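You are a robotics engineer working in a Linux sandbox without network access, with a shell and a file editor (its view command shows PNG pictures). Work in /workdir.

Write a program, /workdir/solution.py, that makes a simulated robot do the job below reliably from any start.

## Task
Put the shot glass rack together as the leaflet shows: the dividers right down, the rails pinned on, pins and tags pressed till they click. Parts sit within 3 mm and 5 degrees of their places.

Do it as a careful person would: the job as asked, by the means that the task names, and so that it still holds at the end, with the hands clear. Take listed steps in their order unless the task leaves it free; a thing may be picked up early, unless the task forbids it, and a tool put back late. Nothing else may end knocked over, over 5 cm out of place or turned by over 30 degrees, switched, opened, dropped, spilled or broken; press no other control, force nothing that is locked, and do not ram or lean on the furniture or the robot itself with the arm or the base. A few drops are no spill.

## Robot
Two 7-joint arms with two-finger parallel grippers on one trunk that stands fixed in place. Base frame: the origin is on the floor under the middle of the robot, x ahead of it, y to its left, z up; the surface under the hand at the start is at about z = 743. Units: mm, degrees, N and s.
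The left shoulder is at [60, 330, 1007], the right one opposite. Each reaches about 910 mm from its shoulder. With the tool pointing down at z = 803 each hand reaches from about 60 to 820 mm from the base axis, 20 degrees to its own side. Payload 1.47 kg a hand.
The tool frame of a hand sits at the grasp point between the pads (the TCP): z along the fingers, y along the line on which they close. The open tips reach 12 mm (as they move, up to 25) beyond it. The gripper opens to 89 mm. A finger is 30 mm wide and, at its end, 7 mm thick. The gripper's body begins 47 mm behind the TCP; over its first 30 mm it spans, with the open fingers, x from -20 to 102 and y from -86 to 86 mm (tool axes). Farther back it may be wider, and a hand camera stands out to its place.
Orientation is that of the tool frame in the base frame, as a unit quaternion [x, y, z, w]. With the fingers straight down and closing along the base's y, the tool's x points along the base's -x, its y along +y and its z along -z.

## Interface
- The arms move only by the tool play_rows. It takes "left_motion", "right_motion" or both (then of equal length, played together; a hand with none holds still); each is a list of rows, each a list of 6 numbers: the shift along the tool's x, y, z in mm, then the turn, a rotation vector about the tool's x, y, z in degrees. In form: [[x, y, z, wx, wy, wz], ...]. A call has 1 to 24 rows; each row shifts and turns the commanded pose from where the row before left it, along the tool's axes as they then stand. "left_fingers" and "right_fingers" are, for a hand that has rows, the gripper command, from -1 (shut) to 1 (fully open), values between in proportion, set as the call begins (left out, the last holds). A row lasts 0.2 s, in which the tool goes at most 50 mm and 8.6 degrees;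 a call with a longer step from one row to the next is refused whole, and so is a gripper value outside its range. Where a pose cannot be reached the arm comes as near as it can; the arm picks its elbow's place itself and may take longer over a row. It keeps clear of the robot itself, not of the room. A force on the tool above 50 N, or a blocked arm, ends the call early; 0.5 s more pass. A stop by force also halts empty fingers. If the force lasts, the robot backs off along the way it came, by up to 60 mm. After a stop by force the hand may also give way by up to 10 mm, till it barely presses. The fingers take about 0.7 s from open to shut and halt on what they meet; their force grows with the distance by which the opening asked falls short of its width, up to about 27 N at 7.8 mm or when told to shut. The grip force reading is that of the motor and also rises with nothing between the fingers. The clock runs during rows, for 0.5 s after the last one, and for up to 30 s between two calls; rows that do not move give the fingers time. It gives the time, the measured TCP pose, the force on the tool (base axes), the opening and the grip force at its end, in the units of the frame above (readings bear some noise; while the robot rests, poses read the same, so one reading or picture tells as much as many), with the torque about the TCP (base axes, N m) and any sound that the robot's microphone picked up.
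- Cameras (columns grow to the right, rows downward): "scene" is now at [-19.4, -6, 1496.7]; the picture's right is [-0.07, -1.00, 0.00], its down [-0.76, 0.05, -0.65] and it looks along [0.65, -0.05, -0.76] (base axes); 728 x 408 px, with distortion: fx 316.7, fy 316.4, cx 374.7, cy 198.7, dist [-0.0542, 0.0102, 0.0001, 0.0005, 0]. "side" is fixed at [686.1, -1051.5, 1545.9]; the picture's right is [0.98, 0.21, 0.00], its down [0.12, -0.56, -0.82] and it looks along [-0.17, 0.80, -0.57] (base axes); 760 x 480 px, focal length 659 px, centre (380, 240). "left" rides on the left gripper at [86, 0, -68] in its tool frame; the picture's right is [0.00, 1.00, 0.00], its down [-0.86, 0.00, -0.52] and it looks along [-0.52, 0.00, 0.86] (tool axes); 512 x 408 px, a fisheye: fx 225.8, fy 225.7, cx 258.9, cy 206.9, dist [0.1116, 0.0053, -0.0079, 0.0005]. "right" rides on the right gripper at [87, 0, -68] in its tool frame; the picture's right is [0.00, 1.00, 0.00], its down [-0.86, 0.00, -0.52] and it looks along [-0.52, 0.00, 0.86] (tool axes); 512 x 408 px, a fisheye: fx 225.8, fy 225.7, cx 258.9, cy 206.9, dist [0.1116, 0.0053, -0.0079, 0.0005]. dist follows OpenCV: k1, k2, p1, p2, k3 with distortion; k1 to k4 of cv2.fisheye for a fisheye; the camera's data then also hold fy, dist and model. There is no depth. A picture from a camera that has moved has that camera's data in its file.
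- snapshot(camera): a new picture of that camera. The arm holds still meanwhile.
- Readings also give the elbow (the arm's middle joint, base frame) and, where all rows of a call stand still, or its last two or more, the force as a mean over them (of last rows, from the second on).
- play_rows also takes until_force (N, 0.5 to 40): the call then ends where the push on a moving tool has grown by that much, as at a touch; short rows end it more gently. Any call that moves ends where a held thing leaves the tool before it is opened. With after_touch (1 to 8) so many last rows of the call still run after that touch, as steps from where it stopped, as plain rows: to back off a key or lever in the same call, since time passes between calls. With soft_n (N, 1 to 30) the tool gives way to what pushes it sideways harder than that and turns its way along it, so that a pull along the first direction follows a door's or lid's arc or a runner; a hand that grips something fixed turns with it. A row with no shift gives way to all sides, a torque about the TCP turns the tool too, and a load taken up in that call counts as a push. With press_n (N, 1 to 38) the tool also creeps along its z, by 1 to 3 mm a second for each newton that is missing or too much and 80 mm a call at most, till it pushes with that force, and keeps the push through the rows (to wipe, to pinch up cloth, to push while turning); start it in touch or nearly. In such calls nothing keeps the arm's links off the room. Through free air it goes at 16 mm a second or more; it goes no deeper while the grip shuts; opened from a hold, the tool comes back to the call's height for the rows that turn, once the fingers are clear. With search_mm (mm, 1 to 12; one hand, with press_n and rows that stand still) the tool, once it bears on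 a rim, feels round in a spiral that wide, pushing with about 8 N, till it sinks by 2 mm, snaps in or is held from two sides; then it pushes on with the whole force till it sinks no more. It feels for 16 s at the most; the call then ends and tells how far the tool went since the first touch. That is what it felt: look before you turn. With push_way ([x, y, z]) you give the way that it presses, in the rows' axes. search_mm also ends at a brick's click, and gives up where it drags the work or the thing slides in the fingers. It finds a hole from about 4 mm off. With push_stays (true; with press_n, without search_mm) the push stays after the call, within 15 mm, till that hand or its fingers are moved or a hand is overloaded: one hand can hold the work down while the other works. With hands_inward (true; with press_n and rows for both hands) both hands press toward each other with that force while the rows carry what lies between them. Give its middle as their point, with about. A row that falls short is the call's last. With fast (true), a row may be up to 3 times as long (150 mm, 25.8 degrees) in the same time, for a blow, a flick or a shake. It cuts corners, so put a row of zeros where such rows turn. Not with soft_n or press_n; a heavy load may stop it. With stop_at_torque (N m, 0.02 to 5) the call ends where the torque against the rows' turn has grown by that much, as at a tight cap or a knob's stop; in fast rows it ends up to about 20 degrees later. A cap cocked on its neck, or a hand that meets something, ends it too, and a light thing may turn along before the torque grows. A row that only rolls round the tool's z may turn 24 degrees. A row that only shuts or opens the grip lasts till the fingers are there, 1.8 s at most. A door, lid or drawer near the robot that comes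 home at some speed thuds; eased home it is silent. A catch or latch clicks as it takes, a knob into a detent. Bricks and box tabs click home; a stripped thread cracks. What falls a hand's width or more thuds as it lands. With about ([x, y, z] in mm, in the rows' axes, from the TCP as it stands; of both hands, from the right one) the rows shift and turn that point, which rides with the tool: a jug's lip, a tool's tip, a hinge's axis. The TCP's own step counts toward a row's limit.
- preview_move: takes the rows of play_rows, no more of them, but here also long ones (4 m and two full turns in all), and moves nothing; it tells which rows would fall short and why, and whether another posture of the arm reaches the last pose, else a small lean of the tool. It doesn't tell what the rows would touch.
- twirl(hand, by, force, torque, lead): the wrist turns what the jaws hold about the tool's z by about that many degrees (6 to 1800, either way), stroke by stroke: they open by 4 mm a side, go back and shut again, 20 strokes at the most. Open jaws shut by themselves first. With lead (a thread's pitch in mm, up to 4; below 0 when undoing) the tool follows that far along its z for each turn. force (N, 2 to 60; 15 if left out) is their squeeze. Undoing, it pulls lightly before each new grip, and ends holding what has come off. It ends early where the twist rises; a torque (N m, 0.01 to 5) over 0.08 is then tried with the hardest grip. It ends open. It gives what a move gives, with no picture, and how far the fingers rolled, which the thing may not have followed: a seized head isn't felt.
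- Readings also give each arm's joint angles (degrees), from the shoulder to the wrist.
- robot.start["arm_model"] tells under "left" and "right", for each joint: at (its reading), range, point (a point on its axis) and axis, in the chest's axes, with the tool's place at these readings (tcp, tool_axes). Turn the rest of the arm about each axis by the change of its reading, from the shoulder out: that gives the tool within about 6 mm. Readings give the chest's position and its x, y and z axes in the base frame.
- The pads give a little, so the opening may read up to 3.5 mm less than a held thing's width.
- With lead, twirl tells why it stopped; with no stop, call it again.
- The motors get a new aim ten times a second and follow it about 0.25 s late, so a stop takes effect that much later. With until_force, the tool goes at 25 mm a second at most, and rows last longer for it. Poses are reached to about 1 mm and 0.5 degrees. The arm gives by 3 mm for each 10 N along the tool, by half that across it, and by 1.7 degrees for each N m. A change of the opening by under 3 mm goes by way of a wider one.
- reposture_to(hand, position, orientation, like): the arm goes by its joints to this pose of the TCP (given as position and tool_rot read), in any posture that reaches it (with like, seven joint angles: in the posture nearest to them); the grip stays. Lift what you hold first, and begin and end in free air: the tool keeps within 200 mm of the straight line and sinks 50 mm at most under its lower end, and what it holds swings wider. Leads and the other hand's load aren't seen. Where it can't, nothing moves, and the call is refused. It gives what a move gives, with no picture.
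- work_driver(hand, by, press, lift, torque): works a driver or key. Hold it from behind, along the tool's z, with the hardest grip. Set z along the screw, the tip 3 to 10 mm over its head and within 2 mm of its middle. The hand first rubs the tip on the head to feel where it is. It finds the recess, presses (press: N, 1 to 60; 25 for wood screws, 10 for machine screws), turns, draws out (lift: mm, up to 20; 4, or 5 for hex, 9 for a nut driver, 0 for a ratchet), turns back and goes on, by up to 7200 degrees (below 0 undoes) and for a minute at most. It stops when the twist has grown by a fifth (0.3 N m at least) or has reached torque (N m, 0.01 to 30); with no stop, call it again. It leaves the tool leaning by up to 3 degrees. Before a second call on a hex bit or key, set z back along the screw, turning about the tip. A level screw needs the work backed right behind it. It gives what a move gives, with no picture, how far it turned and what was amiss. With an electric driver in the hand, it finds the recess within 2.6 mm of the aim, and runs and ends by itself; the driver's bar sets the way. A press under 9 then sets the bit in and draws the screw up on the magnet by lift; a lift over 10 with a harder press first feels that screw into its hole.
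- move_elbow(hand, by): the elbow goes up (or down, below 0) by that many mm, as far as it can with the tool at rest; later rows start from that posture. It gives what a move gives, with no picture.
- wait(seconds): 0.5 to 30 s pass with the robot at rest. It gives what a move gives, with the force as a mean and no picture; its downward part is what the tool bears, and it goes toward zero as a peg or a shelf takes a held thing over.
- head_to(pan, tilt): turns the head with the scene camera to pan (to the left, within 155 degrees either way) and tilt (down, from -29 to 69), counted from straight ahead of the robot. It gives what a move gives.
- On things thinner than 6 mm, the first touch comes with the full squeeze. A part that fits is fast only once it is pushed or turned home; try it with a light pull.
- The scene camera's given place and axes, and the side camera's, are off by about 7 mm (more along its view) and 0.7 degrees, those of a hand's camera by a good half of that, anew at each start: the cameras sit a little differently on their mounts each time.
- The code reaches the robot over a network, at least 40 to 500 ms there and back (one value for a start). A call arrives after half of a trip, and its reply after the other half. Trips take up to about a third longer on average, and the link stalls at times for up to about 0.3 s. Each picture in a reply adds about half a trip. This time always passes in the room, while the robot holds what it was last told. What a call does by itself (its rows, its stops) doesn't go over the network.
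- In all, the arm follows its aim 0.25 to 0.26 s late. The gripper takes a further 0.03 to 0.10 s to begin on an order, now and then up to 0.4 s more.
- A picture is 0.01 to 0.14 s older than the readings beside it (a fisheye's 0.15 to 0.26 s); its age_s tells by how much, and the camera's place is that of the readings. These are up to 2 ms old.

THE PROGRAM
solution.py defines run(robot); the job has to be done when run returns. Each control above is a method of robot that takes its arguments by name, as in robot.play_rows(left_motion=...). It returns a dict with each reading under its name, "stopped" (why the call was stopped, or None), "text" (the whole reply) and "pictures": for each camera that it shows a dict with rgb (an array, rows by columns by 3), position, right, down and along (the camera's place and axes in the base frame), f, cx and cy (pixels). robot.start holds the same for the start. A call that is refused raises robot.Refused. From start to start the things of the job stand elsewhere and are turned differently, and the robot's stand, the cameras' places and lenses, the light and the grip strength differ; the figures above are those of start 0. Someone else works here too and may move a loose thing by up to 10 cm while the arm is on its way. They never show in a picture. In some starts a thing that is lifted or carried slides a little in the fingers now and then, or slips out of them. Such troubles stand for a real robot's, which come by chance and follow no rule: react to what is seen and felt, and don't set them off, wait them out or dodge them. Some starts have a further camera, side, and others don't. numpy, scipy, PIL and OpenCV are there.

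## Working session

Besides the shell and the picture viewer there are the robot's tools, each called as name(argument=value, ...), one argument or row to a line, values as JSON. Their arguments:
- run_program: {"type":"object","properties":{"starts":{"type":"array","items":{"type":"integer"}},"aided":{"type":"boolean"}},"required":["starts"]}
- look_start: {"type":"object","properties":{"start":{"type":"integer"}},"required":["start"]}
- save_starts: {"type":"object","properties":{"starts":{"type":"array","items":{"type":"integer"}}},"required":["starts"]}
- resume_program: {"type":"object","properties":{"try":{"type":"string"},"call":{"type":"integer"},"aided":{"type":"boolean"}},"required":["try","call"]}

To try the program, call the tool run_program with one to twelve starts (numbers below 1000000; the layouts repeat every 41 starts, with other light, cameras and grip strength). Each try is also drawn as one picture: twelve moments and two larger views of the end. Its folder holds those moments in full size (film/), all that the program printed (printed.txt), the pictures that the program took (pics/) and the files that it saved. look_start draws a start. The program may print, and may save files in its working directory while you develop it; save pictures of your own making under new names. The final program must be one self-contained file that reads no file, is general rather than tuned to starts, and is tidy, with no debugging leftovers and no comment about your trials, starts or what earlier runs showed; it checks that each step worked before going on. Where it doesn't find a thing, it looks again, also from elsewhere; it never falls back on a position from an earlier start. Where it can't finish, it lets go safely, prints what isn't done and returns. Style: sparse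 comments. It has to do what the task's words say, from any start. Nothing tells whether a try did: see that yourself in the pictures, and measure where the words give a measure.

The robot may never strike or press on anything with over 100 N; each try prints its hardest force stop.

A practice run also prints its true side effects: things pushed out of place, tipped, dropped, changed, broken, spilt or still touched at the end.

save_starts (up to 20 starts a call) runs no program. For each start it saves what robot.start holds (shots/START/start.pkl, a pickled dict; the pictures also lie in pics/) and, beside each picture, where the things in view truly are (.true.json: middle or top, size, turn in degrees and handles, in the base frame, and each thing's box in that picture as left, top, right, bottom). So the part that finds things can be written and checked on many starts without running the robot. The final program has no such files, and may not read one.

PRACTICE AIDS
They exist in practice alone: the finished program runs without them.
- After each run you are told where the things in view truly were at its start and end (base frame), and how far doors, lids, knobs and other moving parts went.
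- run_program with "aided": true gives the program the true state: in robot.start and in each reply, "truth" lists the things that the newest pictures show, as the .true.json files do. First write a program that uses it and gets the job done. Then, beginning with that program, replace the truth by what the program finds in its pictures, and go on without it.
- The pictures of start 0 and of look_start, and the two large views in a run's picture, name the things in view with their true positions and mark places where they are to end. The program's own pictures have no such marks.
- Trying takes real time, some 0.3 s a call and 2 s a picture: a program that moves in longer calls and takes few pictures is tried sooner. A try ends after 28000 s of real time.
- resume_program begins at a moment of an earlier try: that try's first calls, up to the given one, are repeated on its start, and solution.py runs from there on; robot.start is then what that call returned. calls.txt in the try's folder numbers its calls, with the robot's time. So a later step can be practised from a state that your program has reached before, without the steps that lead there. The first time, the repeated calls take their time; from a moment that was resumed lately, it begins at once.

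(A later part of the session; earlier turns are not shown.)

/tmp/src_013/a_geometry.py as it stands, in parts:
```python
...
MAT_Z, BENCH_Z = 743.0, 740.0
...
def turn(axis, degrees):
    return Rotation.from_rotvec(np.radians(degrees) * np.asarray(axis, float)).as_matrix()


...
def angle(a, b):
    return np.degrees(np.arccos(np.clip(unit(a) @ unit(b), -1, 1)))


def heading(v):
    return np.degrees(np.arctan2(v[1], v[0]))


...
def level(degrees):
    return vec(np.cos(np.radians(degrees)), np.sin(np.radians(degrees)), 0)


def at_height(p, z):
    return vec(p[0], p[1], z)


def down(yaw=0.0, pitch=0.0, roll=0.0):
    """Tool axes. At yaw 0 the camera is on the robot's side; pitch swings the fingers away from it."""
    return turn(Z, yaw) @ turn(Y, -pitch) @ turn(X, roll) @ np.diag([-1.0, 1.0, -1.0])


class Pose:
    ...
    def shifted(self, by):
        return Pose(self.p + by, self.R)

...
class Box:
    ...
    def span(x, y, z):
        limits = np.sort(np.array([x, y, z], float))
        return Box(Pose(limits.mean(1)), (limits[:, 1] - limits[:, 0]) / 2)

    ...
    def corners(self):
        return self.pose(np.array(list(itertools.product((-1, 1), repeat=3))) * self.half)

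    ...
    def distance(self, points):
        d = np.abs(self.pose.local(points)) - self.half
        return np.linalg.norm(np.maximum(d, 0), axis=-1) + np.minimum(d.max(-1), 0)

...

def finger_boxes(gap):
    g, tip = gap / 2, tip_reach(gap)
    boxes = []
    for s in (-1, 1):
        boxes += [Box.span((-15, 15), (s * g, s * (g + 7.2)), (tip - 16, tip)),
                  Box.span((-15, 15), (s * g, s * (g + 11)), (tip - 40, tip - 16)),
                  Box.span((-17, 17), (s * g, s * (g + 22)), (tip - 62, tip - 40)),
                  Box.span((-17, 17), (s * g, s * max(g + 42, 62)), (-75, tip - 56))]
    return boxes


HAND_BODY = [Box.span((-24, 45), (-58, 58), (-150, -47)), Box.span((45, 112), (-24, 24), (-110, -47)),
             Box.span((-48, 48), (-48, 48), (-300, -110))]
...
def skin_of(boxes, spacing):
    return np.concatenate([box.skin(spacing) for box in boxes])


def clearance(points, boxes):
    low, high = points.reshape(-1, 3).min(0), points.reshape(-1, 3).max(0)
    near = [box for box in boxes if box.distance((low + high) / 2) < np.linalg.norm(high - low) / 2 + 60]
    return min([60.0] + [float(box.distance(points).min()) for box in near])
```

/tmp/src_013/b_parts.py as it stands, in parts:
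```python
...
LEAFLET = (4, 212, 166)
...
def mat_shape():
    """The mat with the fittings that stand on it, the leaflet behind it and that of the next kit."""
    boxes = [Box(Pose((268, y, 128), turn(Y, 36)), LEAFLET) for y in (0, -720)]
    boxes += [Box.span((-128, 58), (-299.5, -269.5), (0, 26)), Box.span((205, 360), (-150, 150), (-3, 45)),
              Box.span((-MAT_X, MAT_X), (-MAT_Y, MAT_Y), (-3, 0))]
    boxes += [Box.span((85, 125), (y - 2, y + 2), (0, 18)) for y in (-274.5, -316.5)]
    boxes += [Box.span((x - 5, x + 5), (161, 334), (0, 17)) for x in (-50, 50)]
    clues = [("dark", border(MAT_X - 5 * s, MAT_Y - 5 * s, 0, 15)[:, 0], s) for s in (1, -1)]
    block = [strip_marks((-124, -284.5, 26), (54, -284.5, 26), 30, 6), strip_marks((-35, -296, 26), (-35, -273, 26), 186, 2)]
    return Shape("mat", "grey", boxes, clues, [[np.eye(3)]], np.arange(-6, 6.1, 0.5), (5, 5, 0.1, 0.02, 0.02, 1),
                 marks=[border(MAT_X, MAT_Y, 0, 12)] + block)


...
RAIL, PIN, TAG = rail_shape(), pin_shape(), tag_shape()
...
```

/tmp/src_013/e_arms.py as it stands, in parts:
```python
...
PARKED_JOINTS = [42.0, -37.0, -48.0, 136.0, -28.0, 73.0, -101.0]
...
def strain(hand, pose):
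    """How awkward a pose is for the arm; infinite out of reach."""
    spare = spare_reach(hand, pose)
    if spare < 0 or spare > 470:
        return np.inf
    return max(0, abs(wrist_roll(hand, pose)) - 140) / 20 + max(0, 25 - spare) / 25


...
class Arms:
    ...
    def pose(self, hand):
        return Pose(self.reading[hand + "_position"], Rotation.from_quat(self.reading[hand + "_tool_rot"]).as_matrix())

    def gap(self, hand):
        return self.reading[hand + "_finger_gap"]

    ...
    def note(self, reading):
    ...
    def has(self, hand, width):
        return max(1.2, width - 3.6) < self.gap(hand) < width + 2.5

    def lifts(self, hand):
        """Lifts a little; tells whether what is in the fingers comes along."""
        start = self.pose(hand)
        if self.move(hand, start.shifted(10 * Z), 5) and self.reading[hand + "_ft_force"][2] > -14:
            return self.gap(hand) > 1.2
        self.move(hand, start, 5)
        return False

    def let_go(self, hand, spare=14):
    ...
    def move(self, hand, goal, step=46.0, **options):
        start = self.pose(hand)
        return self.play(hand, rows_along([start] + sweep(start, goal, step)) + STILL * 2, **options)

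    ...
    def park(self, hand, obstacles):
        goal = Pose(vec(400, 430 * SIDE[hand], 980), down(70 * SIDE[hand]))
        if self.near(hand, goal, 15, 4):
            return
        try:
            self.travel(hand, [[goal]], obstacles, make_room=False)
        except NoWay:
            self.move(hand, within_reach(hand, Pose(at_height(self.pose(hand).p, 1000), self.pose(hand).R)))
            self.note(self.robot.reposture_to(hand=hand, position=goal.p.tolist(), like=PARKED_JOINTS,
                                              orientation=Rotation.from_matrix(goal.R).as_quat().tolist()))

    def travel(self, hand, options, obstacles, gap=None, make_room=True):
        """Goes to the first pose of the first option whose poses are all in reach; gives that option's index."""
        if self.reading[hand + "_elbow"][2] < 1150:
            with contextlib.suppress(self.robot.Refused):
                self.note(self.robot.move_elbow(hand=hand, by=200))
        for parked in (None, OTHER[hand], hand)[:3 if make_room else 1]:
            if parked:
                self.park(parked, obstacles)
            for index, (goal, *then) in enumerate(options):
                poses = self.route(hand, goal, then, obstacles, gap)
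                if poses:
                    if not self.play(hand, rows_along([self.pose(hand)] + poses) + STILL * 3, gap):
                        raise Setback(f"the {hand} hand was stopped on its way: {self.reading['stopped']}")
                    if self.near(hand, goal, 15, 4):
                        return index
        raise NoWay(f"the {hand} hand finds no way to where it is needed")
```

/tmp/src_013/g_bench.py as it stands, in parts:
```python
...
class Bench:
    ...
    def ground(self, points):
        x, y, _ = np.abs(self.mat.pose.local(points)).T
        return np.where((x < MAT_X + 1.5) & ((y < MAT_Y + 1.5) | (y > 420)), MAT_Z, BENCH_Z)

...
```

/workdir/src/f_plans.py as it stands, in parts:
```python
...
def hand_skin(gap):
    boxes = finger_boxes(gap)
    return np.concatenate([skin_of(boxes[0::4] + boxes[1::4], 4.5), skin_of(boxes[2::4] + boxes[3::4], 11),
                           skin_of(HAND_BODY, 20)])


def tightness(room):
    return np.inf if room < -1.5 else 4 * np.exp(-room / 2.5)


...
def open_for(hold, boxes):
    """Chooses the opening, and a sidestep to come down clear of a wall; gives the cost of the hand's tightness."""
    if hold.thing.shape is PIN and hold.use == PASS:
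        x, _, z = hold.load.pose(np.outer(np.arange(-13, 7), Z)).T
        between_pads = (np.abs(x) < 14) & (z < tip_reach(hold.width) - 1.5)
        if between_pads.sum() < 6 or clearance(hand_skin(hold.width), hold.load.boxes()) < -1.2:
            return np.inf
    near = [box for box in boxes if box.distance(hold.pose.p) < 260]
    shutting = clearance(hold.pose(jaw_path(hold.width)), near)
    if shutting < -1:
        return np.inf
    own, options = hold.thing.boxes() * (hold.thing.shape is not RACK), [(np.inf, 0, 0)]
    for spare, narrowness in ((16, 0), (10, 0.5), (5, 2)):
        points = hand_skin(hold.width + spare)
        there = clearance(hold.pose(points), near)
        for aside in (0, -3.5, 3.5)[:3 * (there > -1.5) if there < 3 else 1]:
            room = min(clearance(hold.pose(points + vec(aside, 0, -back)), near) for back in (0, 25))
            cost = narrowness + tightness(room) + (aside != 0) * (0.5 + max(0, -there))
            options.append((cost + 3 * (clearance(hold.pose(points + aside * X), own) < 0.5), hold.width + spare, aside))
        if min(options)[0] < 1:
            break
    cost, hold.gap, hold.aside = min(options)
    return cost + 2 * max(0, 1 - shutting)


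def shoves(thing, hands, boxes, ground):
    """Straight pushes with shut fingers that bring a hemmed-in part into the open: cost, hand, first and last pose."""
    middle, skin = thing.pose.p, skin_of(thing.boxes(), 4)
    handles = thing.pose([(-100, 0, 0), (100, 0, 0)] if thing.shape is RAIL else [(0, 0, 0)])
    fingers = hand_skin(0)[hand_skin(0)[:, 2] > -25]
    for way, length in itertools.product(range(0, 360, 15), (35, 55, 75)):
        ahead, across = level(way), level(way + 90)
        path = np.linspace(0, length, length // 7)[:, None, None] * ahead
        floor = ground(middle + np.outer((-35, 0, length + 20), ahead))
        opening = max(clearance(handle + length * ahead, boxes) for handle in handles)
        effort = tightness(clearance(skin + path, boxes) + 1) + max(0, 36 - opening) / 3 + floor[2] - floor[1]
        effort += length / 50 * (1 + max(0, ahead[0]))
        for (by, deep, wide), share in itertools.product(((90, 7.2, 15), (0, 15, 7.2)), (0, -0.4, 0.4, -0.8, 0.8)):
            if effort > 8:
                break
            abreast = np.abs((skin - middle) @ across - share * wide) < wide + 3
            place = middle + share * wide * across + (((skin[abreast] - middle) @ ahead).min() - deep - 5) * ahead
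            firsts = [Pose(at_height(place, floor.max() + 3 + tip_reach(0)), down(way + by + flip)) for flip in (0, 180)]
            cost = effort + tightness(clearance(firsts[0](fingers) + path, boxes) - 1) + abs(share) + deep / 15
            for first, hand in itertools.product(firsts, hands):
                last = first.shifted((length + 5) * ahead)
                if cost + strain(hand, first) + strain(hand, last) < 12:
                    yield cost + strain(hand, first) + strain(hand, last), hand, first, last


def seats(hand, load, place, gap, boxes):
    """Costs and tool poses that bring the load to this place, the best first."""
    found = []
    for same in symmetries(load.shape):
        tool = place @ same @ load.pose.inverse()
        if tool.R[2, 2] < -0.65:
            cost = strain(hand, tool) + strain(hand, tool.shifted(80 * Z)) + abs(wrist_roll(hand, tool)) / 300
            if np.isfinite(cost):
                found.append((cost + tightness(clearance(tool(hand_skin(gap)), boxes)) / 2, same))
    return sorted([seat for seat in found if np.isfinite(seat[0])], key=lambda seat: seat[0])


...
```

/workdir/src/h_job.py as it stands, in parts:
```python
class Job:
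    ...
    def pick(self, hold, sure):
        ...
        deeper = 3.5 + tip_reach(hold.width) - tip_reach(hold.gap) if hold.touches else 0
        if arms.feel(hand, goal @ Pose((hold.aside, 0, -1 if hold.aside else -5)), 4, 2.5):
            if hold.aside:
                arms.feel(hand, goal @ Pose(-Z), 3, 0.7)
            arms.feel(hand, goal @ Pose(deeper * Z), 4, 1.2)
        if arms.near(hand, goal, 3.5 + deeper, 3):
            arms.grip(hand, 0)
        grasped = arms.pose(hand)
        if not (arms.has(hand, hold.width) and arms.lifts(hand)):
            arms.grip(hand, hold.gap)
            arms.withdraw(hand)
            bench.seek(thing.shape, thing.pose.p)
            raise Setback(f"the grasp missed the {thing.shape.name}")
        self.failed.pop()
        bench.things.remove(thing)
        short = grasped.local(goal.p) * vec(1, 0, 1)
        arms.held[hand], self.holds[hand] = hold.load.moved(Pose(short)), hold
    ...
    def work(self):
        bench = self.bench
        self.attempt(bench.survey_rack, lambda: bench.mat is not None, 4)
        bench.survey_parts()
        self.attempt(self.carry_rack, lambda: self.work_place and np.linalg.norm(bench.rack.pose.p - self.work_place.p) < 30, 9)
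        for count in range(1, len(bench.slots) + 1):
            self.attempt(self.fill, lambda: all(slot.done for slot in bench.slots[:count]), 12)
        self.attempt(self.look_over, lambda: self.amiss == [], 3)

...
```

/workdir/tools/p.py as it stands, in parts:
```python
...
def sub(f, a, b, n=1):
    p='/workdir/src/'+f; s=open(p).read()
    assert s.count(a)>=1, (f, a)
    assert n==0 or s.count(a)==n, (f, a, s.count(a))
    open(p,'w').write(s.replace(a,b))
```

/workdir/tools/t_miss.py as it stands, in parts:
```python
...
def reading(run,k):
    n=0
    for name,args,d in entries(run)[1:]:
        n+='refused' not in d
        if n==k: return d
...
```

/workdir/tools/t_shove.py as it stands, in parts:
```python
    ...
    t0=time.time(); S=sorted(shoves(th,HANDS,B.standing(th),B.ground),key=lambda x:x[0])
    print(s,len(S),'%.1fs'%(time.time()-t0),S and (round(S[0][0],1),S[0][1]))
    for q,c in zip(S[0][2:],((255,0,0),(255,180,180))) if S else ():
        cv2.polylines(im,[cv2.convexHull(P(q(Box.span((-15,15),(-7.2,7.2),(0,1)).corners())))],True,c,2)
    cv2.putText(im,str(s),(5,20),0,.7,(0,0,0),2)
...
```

View /workdir/view/a.png

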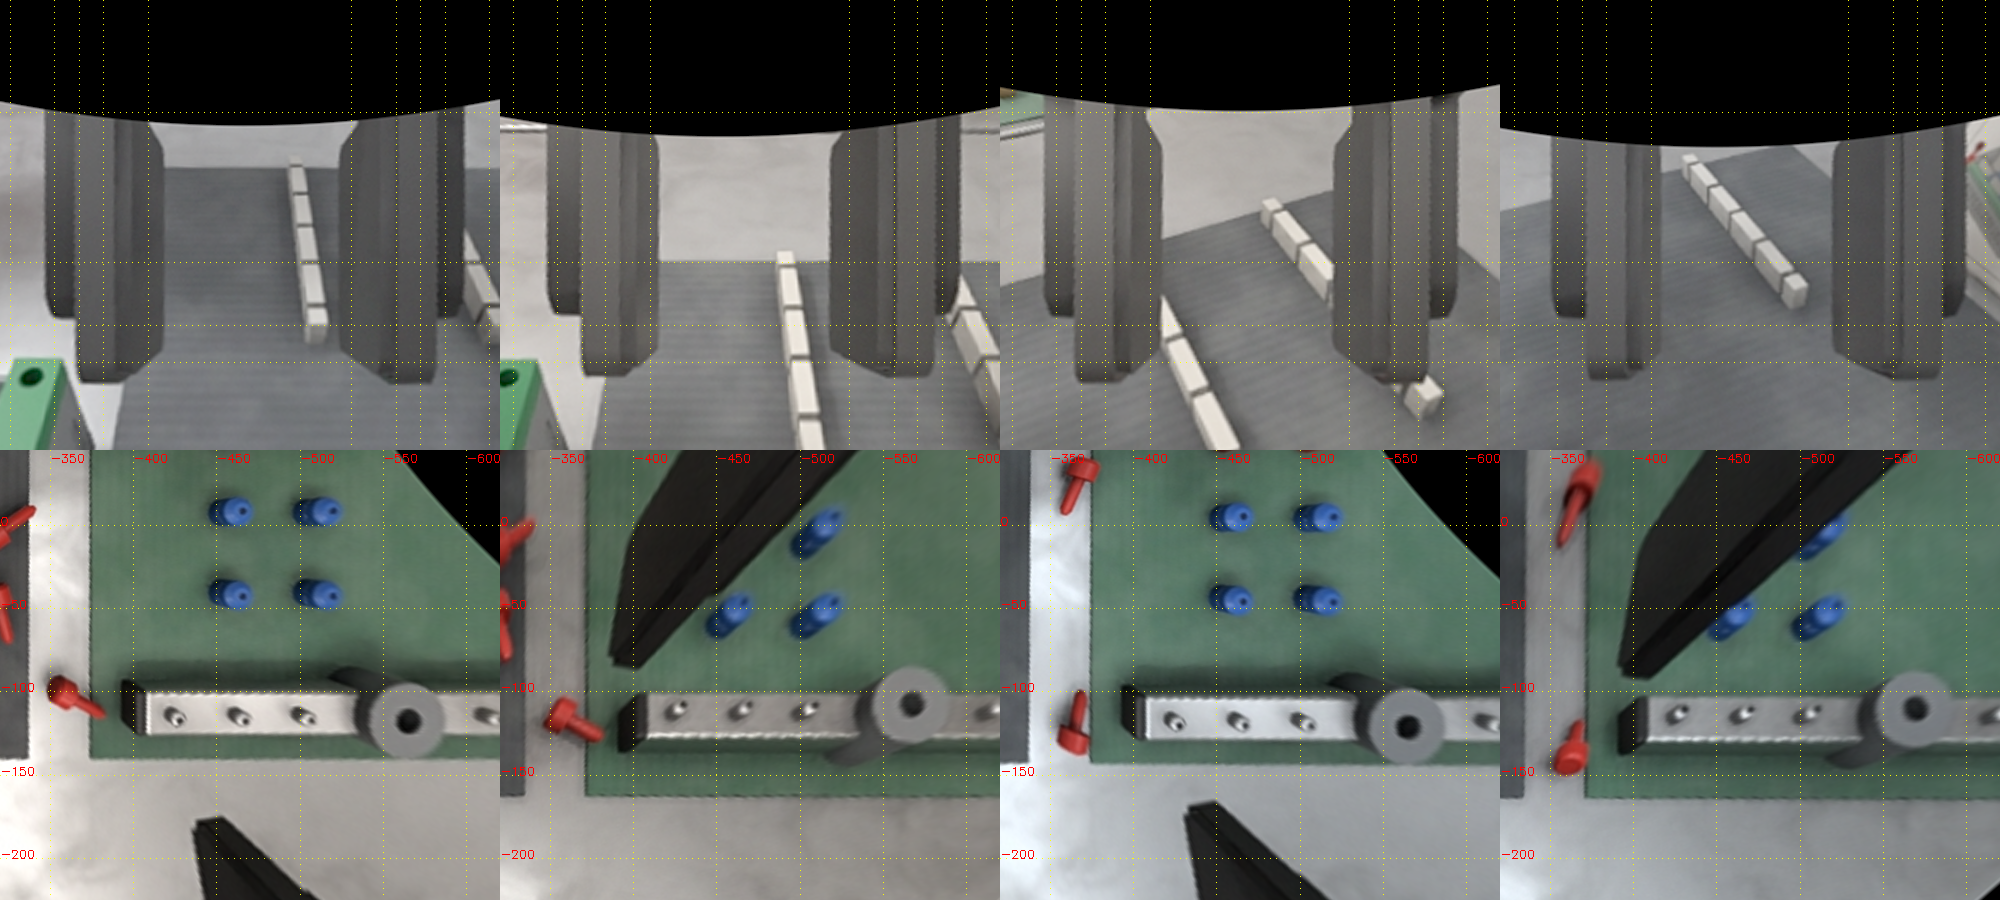

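```bash
cd /workdir && python3 - <<'E'
exec(open('/workdir/tools/p.py').read())
sub('a_geometry.py','''        boxes += [Box.span((-15, 15), (s * g, s * (g + 7.2)), (tip - 16, tip)),
                  Box.span((-15, 15), (s * g, s * (g + 11)), (tip - 40, tip - 16)),
''','''        boxes += [Box.span((-15, 15), (s * g, s * (g + 7.2)), (tip - 40, tip)),
                  Box.span((-8, 8), (s * (g + 7.2), s * (g + 14)), (tip - 40, tip - 7.5)),
''')
sub('a_geometry.py','''def finger_boxes(gap):
''','''def finger_boxes(gap):
    """Of each finger: the pad, the rib on its back, the knuckle and the links."""
''')
sub('b_parts.py','''    """The mat with the fittings that stand on it, the leaflet behind it and that of the next kit."""
    boxes = [Box(Pose((268, y, 128), turn(Y, 36)), LEAFLET) for y in (0, -720)]
''','''    """The mat with the fittings that stand on it, the leaflet behind it, and the next kit."""
    boxes = [Box(Pose((268, y, 128), turn(Y, 36)), LEAFLET) for y in (0, -720)]
    boxes += [Box.span((-129, -100), (-710, -401), (0, 22)), Box.span((-55, 17), (-535, -458), (0, 18))]
''')
sub('g_bench.py','(y > 420)','(y > 382)')
sub('e_arms.py','''    def lifts(self, hand):
        """Lifts a little; tells whether what is in the fingers comes along."""
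        start = self.pose(hand)
        if self.move(hand, start.shifted(10 * Z), 5) and self.reading[hand + "_ft_force"][2] > -14:
            return self.gap(hand) > 1.2
        self.move(hand, start, 5)
        return False
''','''    def lifts(self, hand, width):
        """Lifts a little; tells whether a loose thing of this width comes along, and goes back if not."""
        start = self.pose(hand)
        if 1.2 < self.gap(hand) < width + 4:
            lifted = self.move(hand, start.shifted(10 * Z), 5)
            if lifted and self.reading[hand + "_ft_force"][2] > -14 and self.has(hand, width):
                return True
            self.move(hand, start, 5)
        return False
''')
sub('h_job.py','if not (arms.has(hand, hold.width) and arms.lifts(hand)):','if not arms.lifts(hand, hold.width):')
sub('e_arms.py','''            self.note(self.robot.reposture_to(hand=hand, position=goal.p.tolist(), like=PARKED_JOINTS,
                                              orientation=Rotation.from_matrix(goal.R).as_quat().tolist()))
''','''            with contextlib.suppress(self.robot.Refused):
                self.note(self.robot.reposture_to(hand=hand, position=goal.p.tolist(), like=PARKED_JOINTS,
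                                                  orientation=Rotation.from_matrix(goal.R).as_quat().tolist()))
''')
sub('h_job.py','self.amiss == [], 3)','self.amiss == [], 5)')
sub('f_plans.py','''    if shutting < -1:
''','''    if shutting < -1 or not off_the_bench(hold.pose):
''')
sub('f_plans.py','''def tightness(room):''','''def off_the_bench(tool):
    return all(tool(box.corners())[:, 2].min() > MAT_Z + 6 for box in HAND_BODY)


def tightness(room):''')
s=open('src/f_plans.py').read()
a=s.index('def shoves('); b=s.index('def seats(')
s=s[:a]+'''def shoving_poses(part, ahead, floor):
    """Costs and poses of the shut hand just behind the part, whose skin is given, with its tips above the floor."""
    across, middle = np.cross(Z, ahead), part.mean(0)
    for by, lean, air in itertools.product(range(0, 360, 90), (0, -38, 38), (3, 6)):
        R = turn(across, lean) @ down(heading(ahead) + by)
        fingers = hand_skin(0)[hand_skin(0)[:, 2] > -15] @ R.T
        height = floor + air - fingers[:, 2].min()
        low = fingers[fingers[:, 2] + height < part[:, 2].max() - 1]
        for share in (0, -0.4, 0.4, -0.8, 0.8) if len(low) and off_the_bench(Pose(height * Z, R)) else ():
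            wide = 15 if by % 180 else 7.2
            abreast = np.abs((part - middle) @ across - share * wide) < wide + 3
            behind = ((part[abreast] - middle) @ ahead).min() - (low @ ahead).max() - 5
            place = at_height(middle + share * wide * across + behind * ahead, height)
            yield abs(share) + abs(lean) / 40 + air / 3 - wide / 15, Pose(place, R)


def shoves(thing, hands, boxes, ground):
    """Straight pushes that bring a hemmed-in part into the open: cost, hand, first and last pose."""
    middle, part = thing.pose.p, skin_of(thing.boxes(), 4)
    handles = thing.pose([(-100, 0, 0), (100, 0, 0)] if thing.shape is RAIL else [(0, 0, 0)])
    fingers = hand_skin(0)[hand_skin(0)[:, 2] > -15]
    boxes = [box for box in boxes if box.distance(handles).min() < 140]
    for way, length in itertools.product(range(0, 360, 180 if thing.shape is RAIL else 15), (35, 55, 75)):
        ahead = level(way + thing.pose.yaw * (thing.shape is RAIL))
        path = np.linspace(0, length, length // 7)[:, None, None] * ahead
        floor = ground(middle + np.outer((-35, 0, length + 20), ahead))
        opening = max(clearance(handle + length * ahead, boxes) for handle in handles)
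        effort = tightness(clearance(part + path, boxes) + 2) + max(0, 36 - opening) / 3 + floor[2] - floor[1]
        effort += length / 50 * (1 + max(0, ahead[0]))
        for cost, first in shoving_poses(part, ahead, floor.max()) if effort < 8 else ():
            last = first.shifted((length + 5) * ahead)
            effort_of_arm, hand = min((strain(hand, first) + strain(hand, last), hand) for hand in hands)
            cost += effort + effort_of_arm
            if cost < 13:
                cost += tightness(clearance(first(fingers) + path, boxes) - 1)
            if cost < 13:
                yield cost, hand, first, last


'''+s[b:]
open('src/f_plans.py','w').write(s)
s=open('tools/t_shove.py').read()
s=s.replace("round(S[0][0],1),S[0][1])","round(S[0][0],1),S[0][1],round(angle(S[0][2].R[:,2],-Z)),S[0][2].p)").replace("(0,1)).corners()","(24,25)).corners()")
open('tools/t_shove.py','w').write(s)
E
python3 tools/t_shove.py
(python3 tools/t_plan.py $(seq -s, 0 2 40) 12 > /tmp/plan_a.txt &
python3 tools/t_plan.py $(seq -s, 1 2 39) 12 > /tmp/plan_b.txt; wait); sort -n /tmp/plan_a.txt /tmp/plan_b.txt | grep "@\|FAIL" | cut -c1-330
```

```text
4 9 12.7s (np.float64(10.2), 'right', 38, array([ 693.4, -414.6,  777.6]))
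22 7 14.6s (np.float64(7.3), 'right', 38, array([ 703.1, -274.8,  777.6]))
0 4 4.9s (np.float64(11.8), 'right', 38, array([ 691.9, -298.8,  777.6]))
32 25 12.1s (np.float64(4.7), 'right', 38, array([ 750.7, -280.3,  777.6]))
35 156 14.8s (np.float64(1.5), 'right', 0, array([ 716.4, -275. ,  770.6]))
15 101 1.2s (np.float64(4.4), 'right', 38, array([ 804.5, -281.2,  769.8]))
17 25 5.5s (np.float64(9.8), 'right', 38, array([ 757.3, -353.2,  774.6]))
8 0 19.6s []
0 8s pin@686,-273 r MOVE w37 g53 a0 lean0 c15.0
1 16s pin@507,-192 r MOVE w37 g53 a0 lean0 c11.6 | pin@648,-195 r MOVE w37 g53 a3 lean0 c13.4
3 10s pin@482,-294 r MOVE w18 g34 a0 lean0 c9.4
5 10s pin@528,-209 r MOVE w37 g53 a0 lean0 c10.7 | tag@841,-328 r MOVE w30 g46 a0 lean30 c13.9 | tag@843,-238 r MOVE w25 g41 a0 lean30 c16.1
7 14s pin@577,-190 r MOVE w37 g53 a0 lean0 c12.3
9 7s pin@661,-303 r MOVE w18 g34 a0 lean0 c10.9
11 8s pin@507,-453 r MOVE w18 g34 a0 lean0 c10.3 | pin@550,-393 r MOVE w37 g53 a0 lean0 c12.4
13 6s pin@579,-341 r MOVE w37 g53 a-3 lean0 c12.0 | pin@753,-357 r MOVE w18 g28 a0 lean0 c12.1Traceback (most recent call last):
  File "/workdir/tools/t_plan.py", line 23, in <module>
    h=J.choose(B.loose(slot.shape),HANDS,further); B.things.remove(h.thing)
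                                                                   ^^^^^^^
AttributeError: 'NoneType' object has no attribute 'thing'
Traceback (most recent call last):
  File "/workdir/tools/t_plan.py", line 23, in <module>
    h=J.choose(B.loose(slot.shape),HANDS,further); B.things.remove(h.thing)
                                                                   ^^^^^^^
AttributeError: 'NoneType' object has no attribute 'thing'
```

View /workdir/view/a.png

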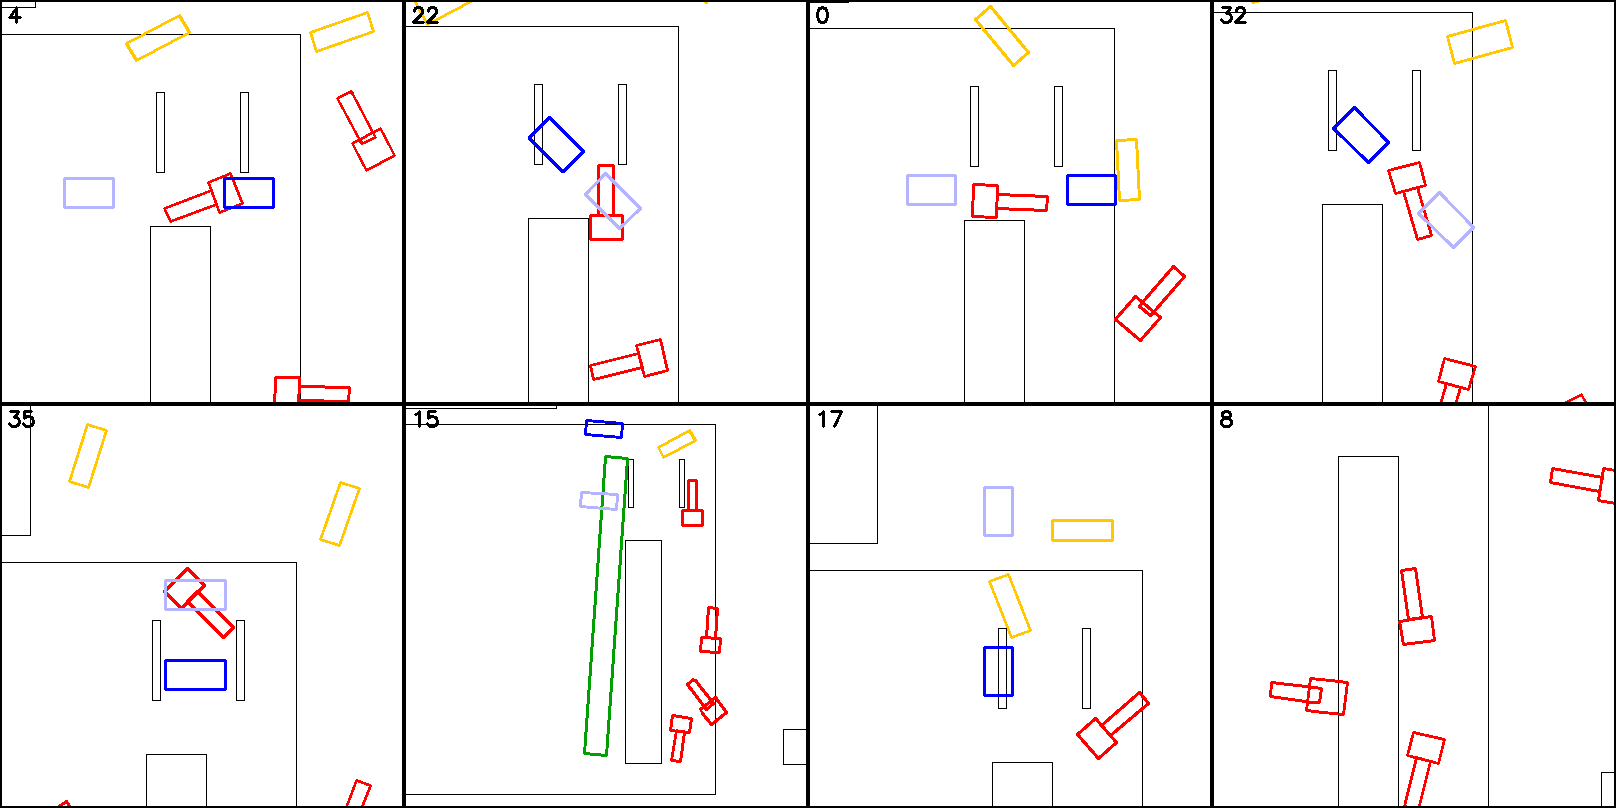

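```bash
cd /workdir && wc -l src/*.py && ls
```

```text
  186 src/a_geometry.py
  157 src/b_parts.py
  204 src/c_vision.py
  266 src/d_search.py
  260 src/e_arms.py
  272 src/f_plans.py
  198 src/g_bench.py
  383 src/h_job.py
 1926 total
__pycache__
pics
runs
shots
solution.py
src
start0
tools
view
```

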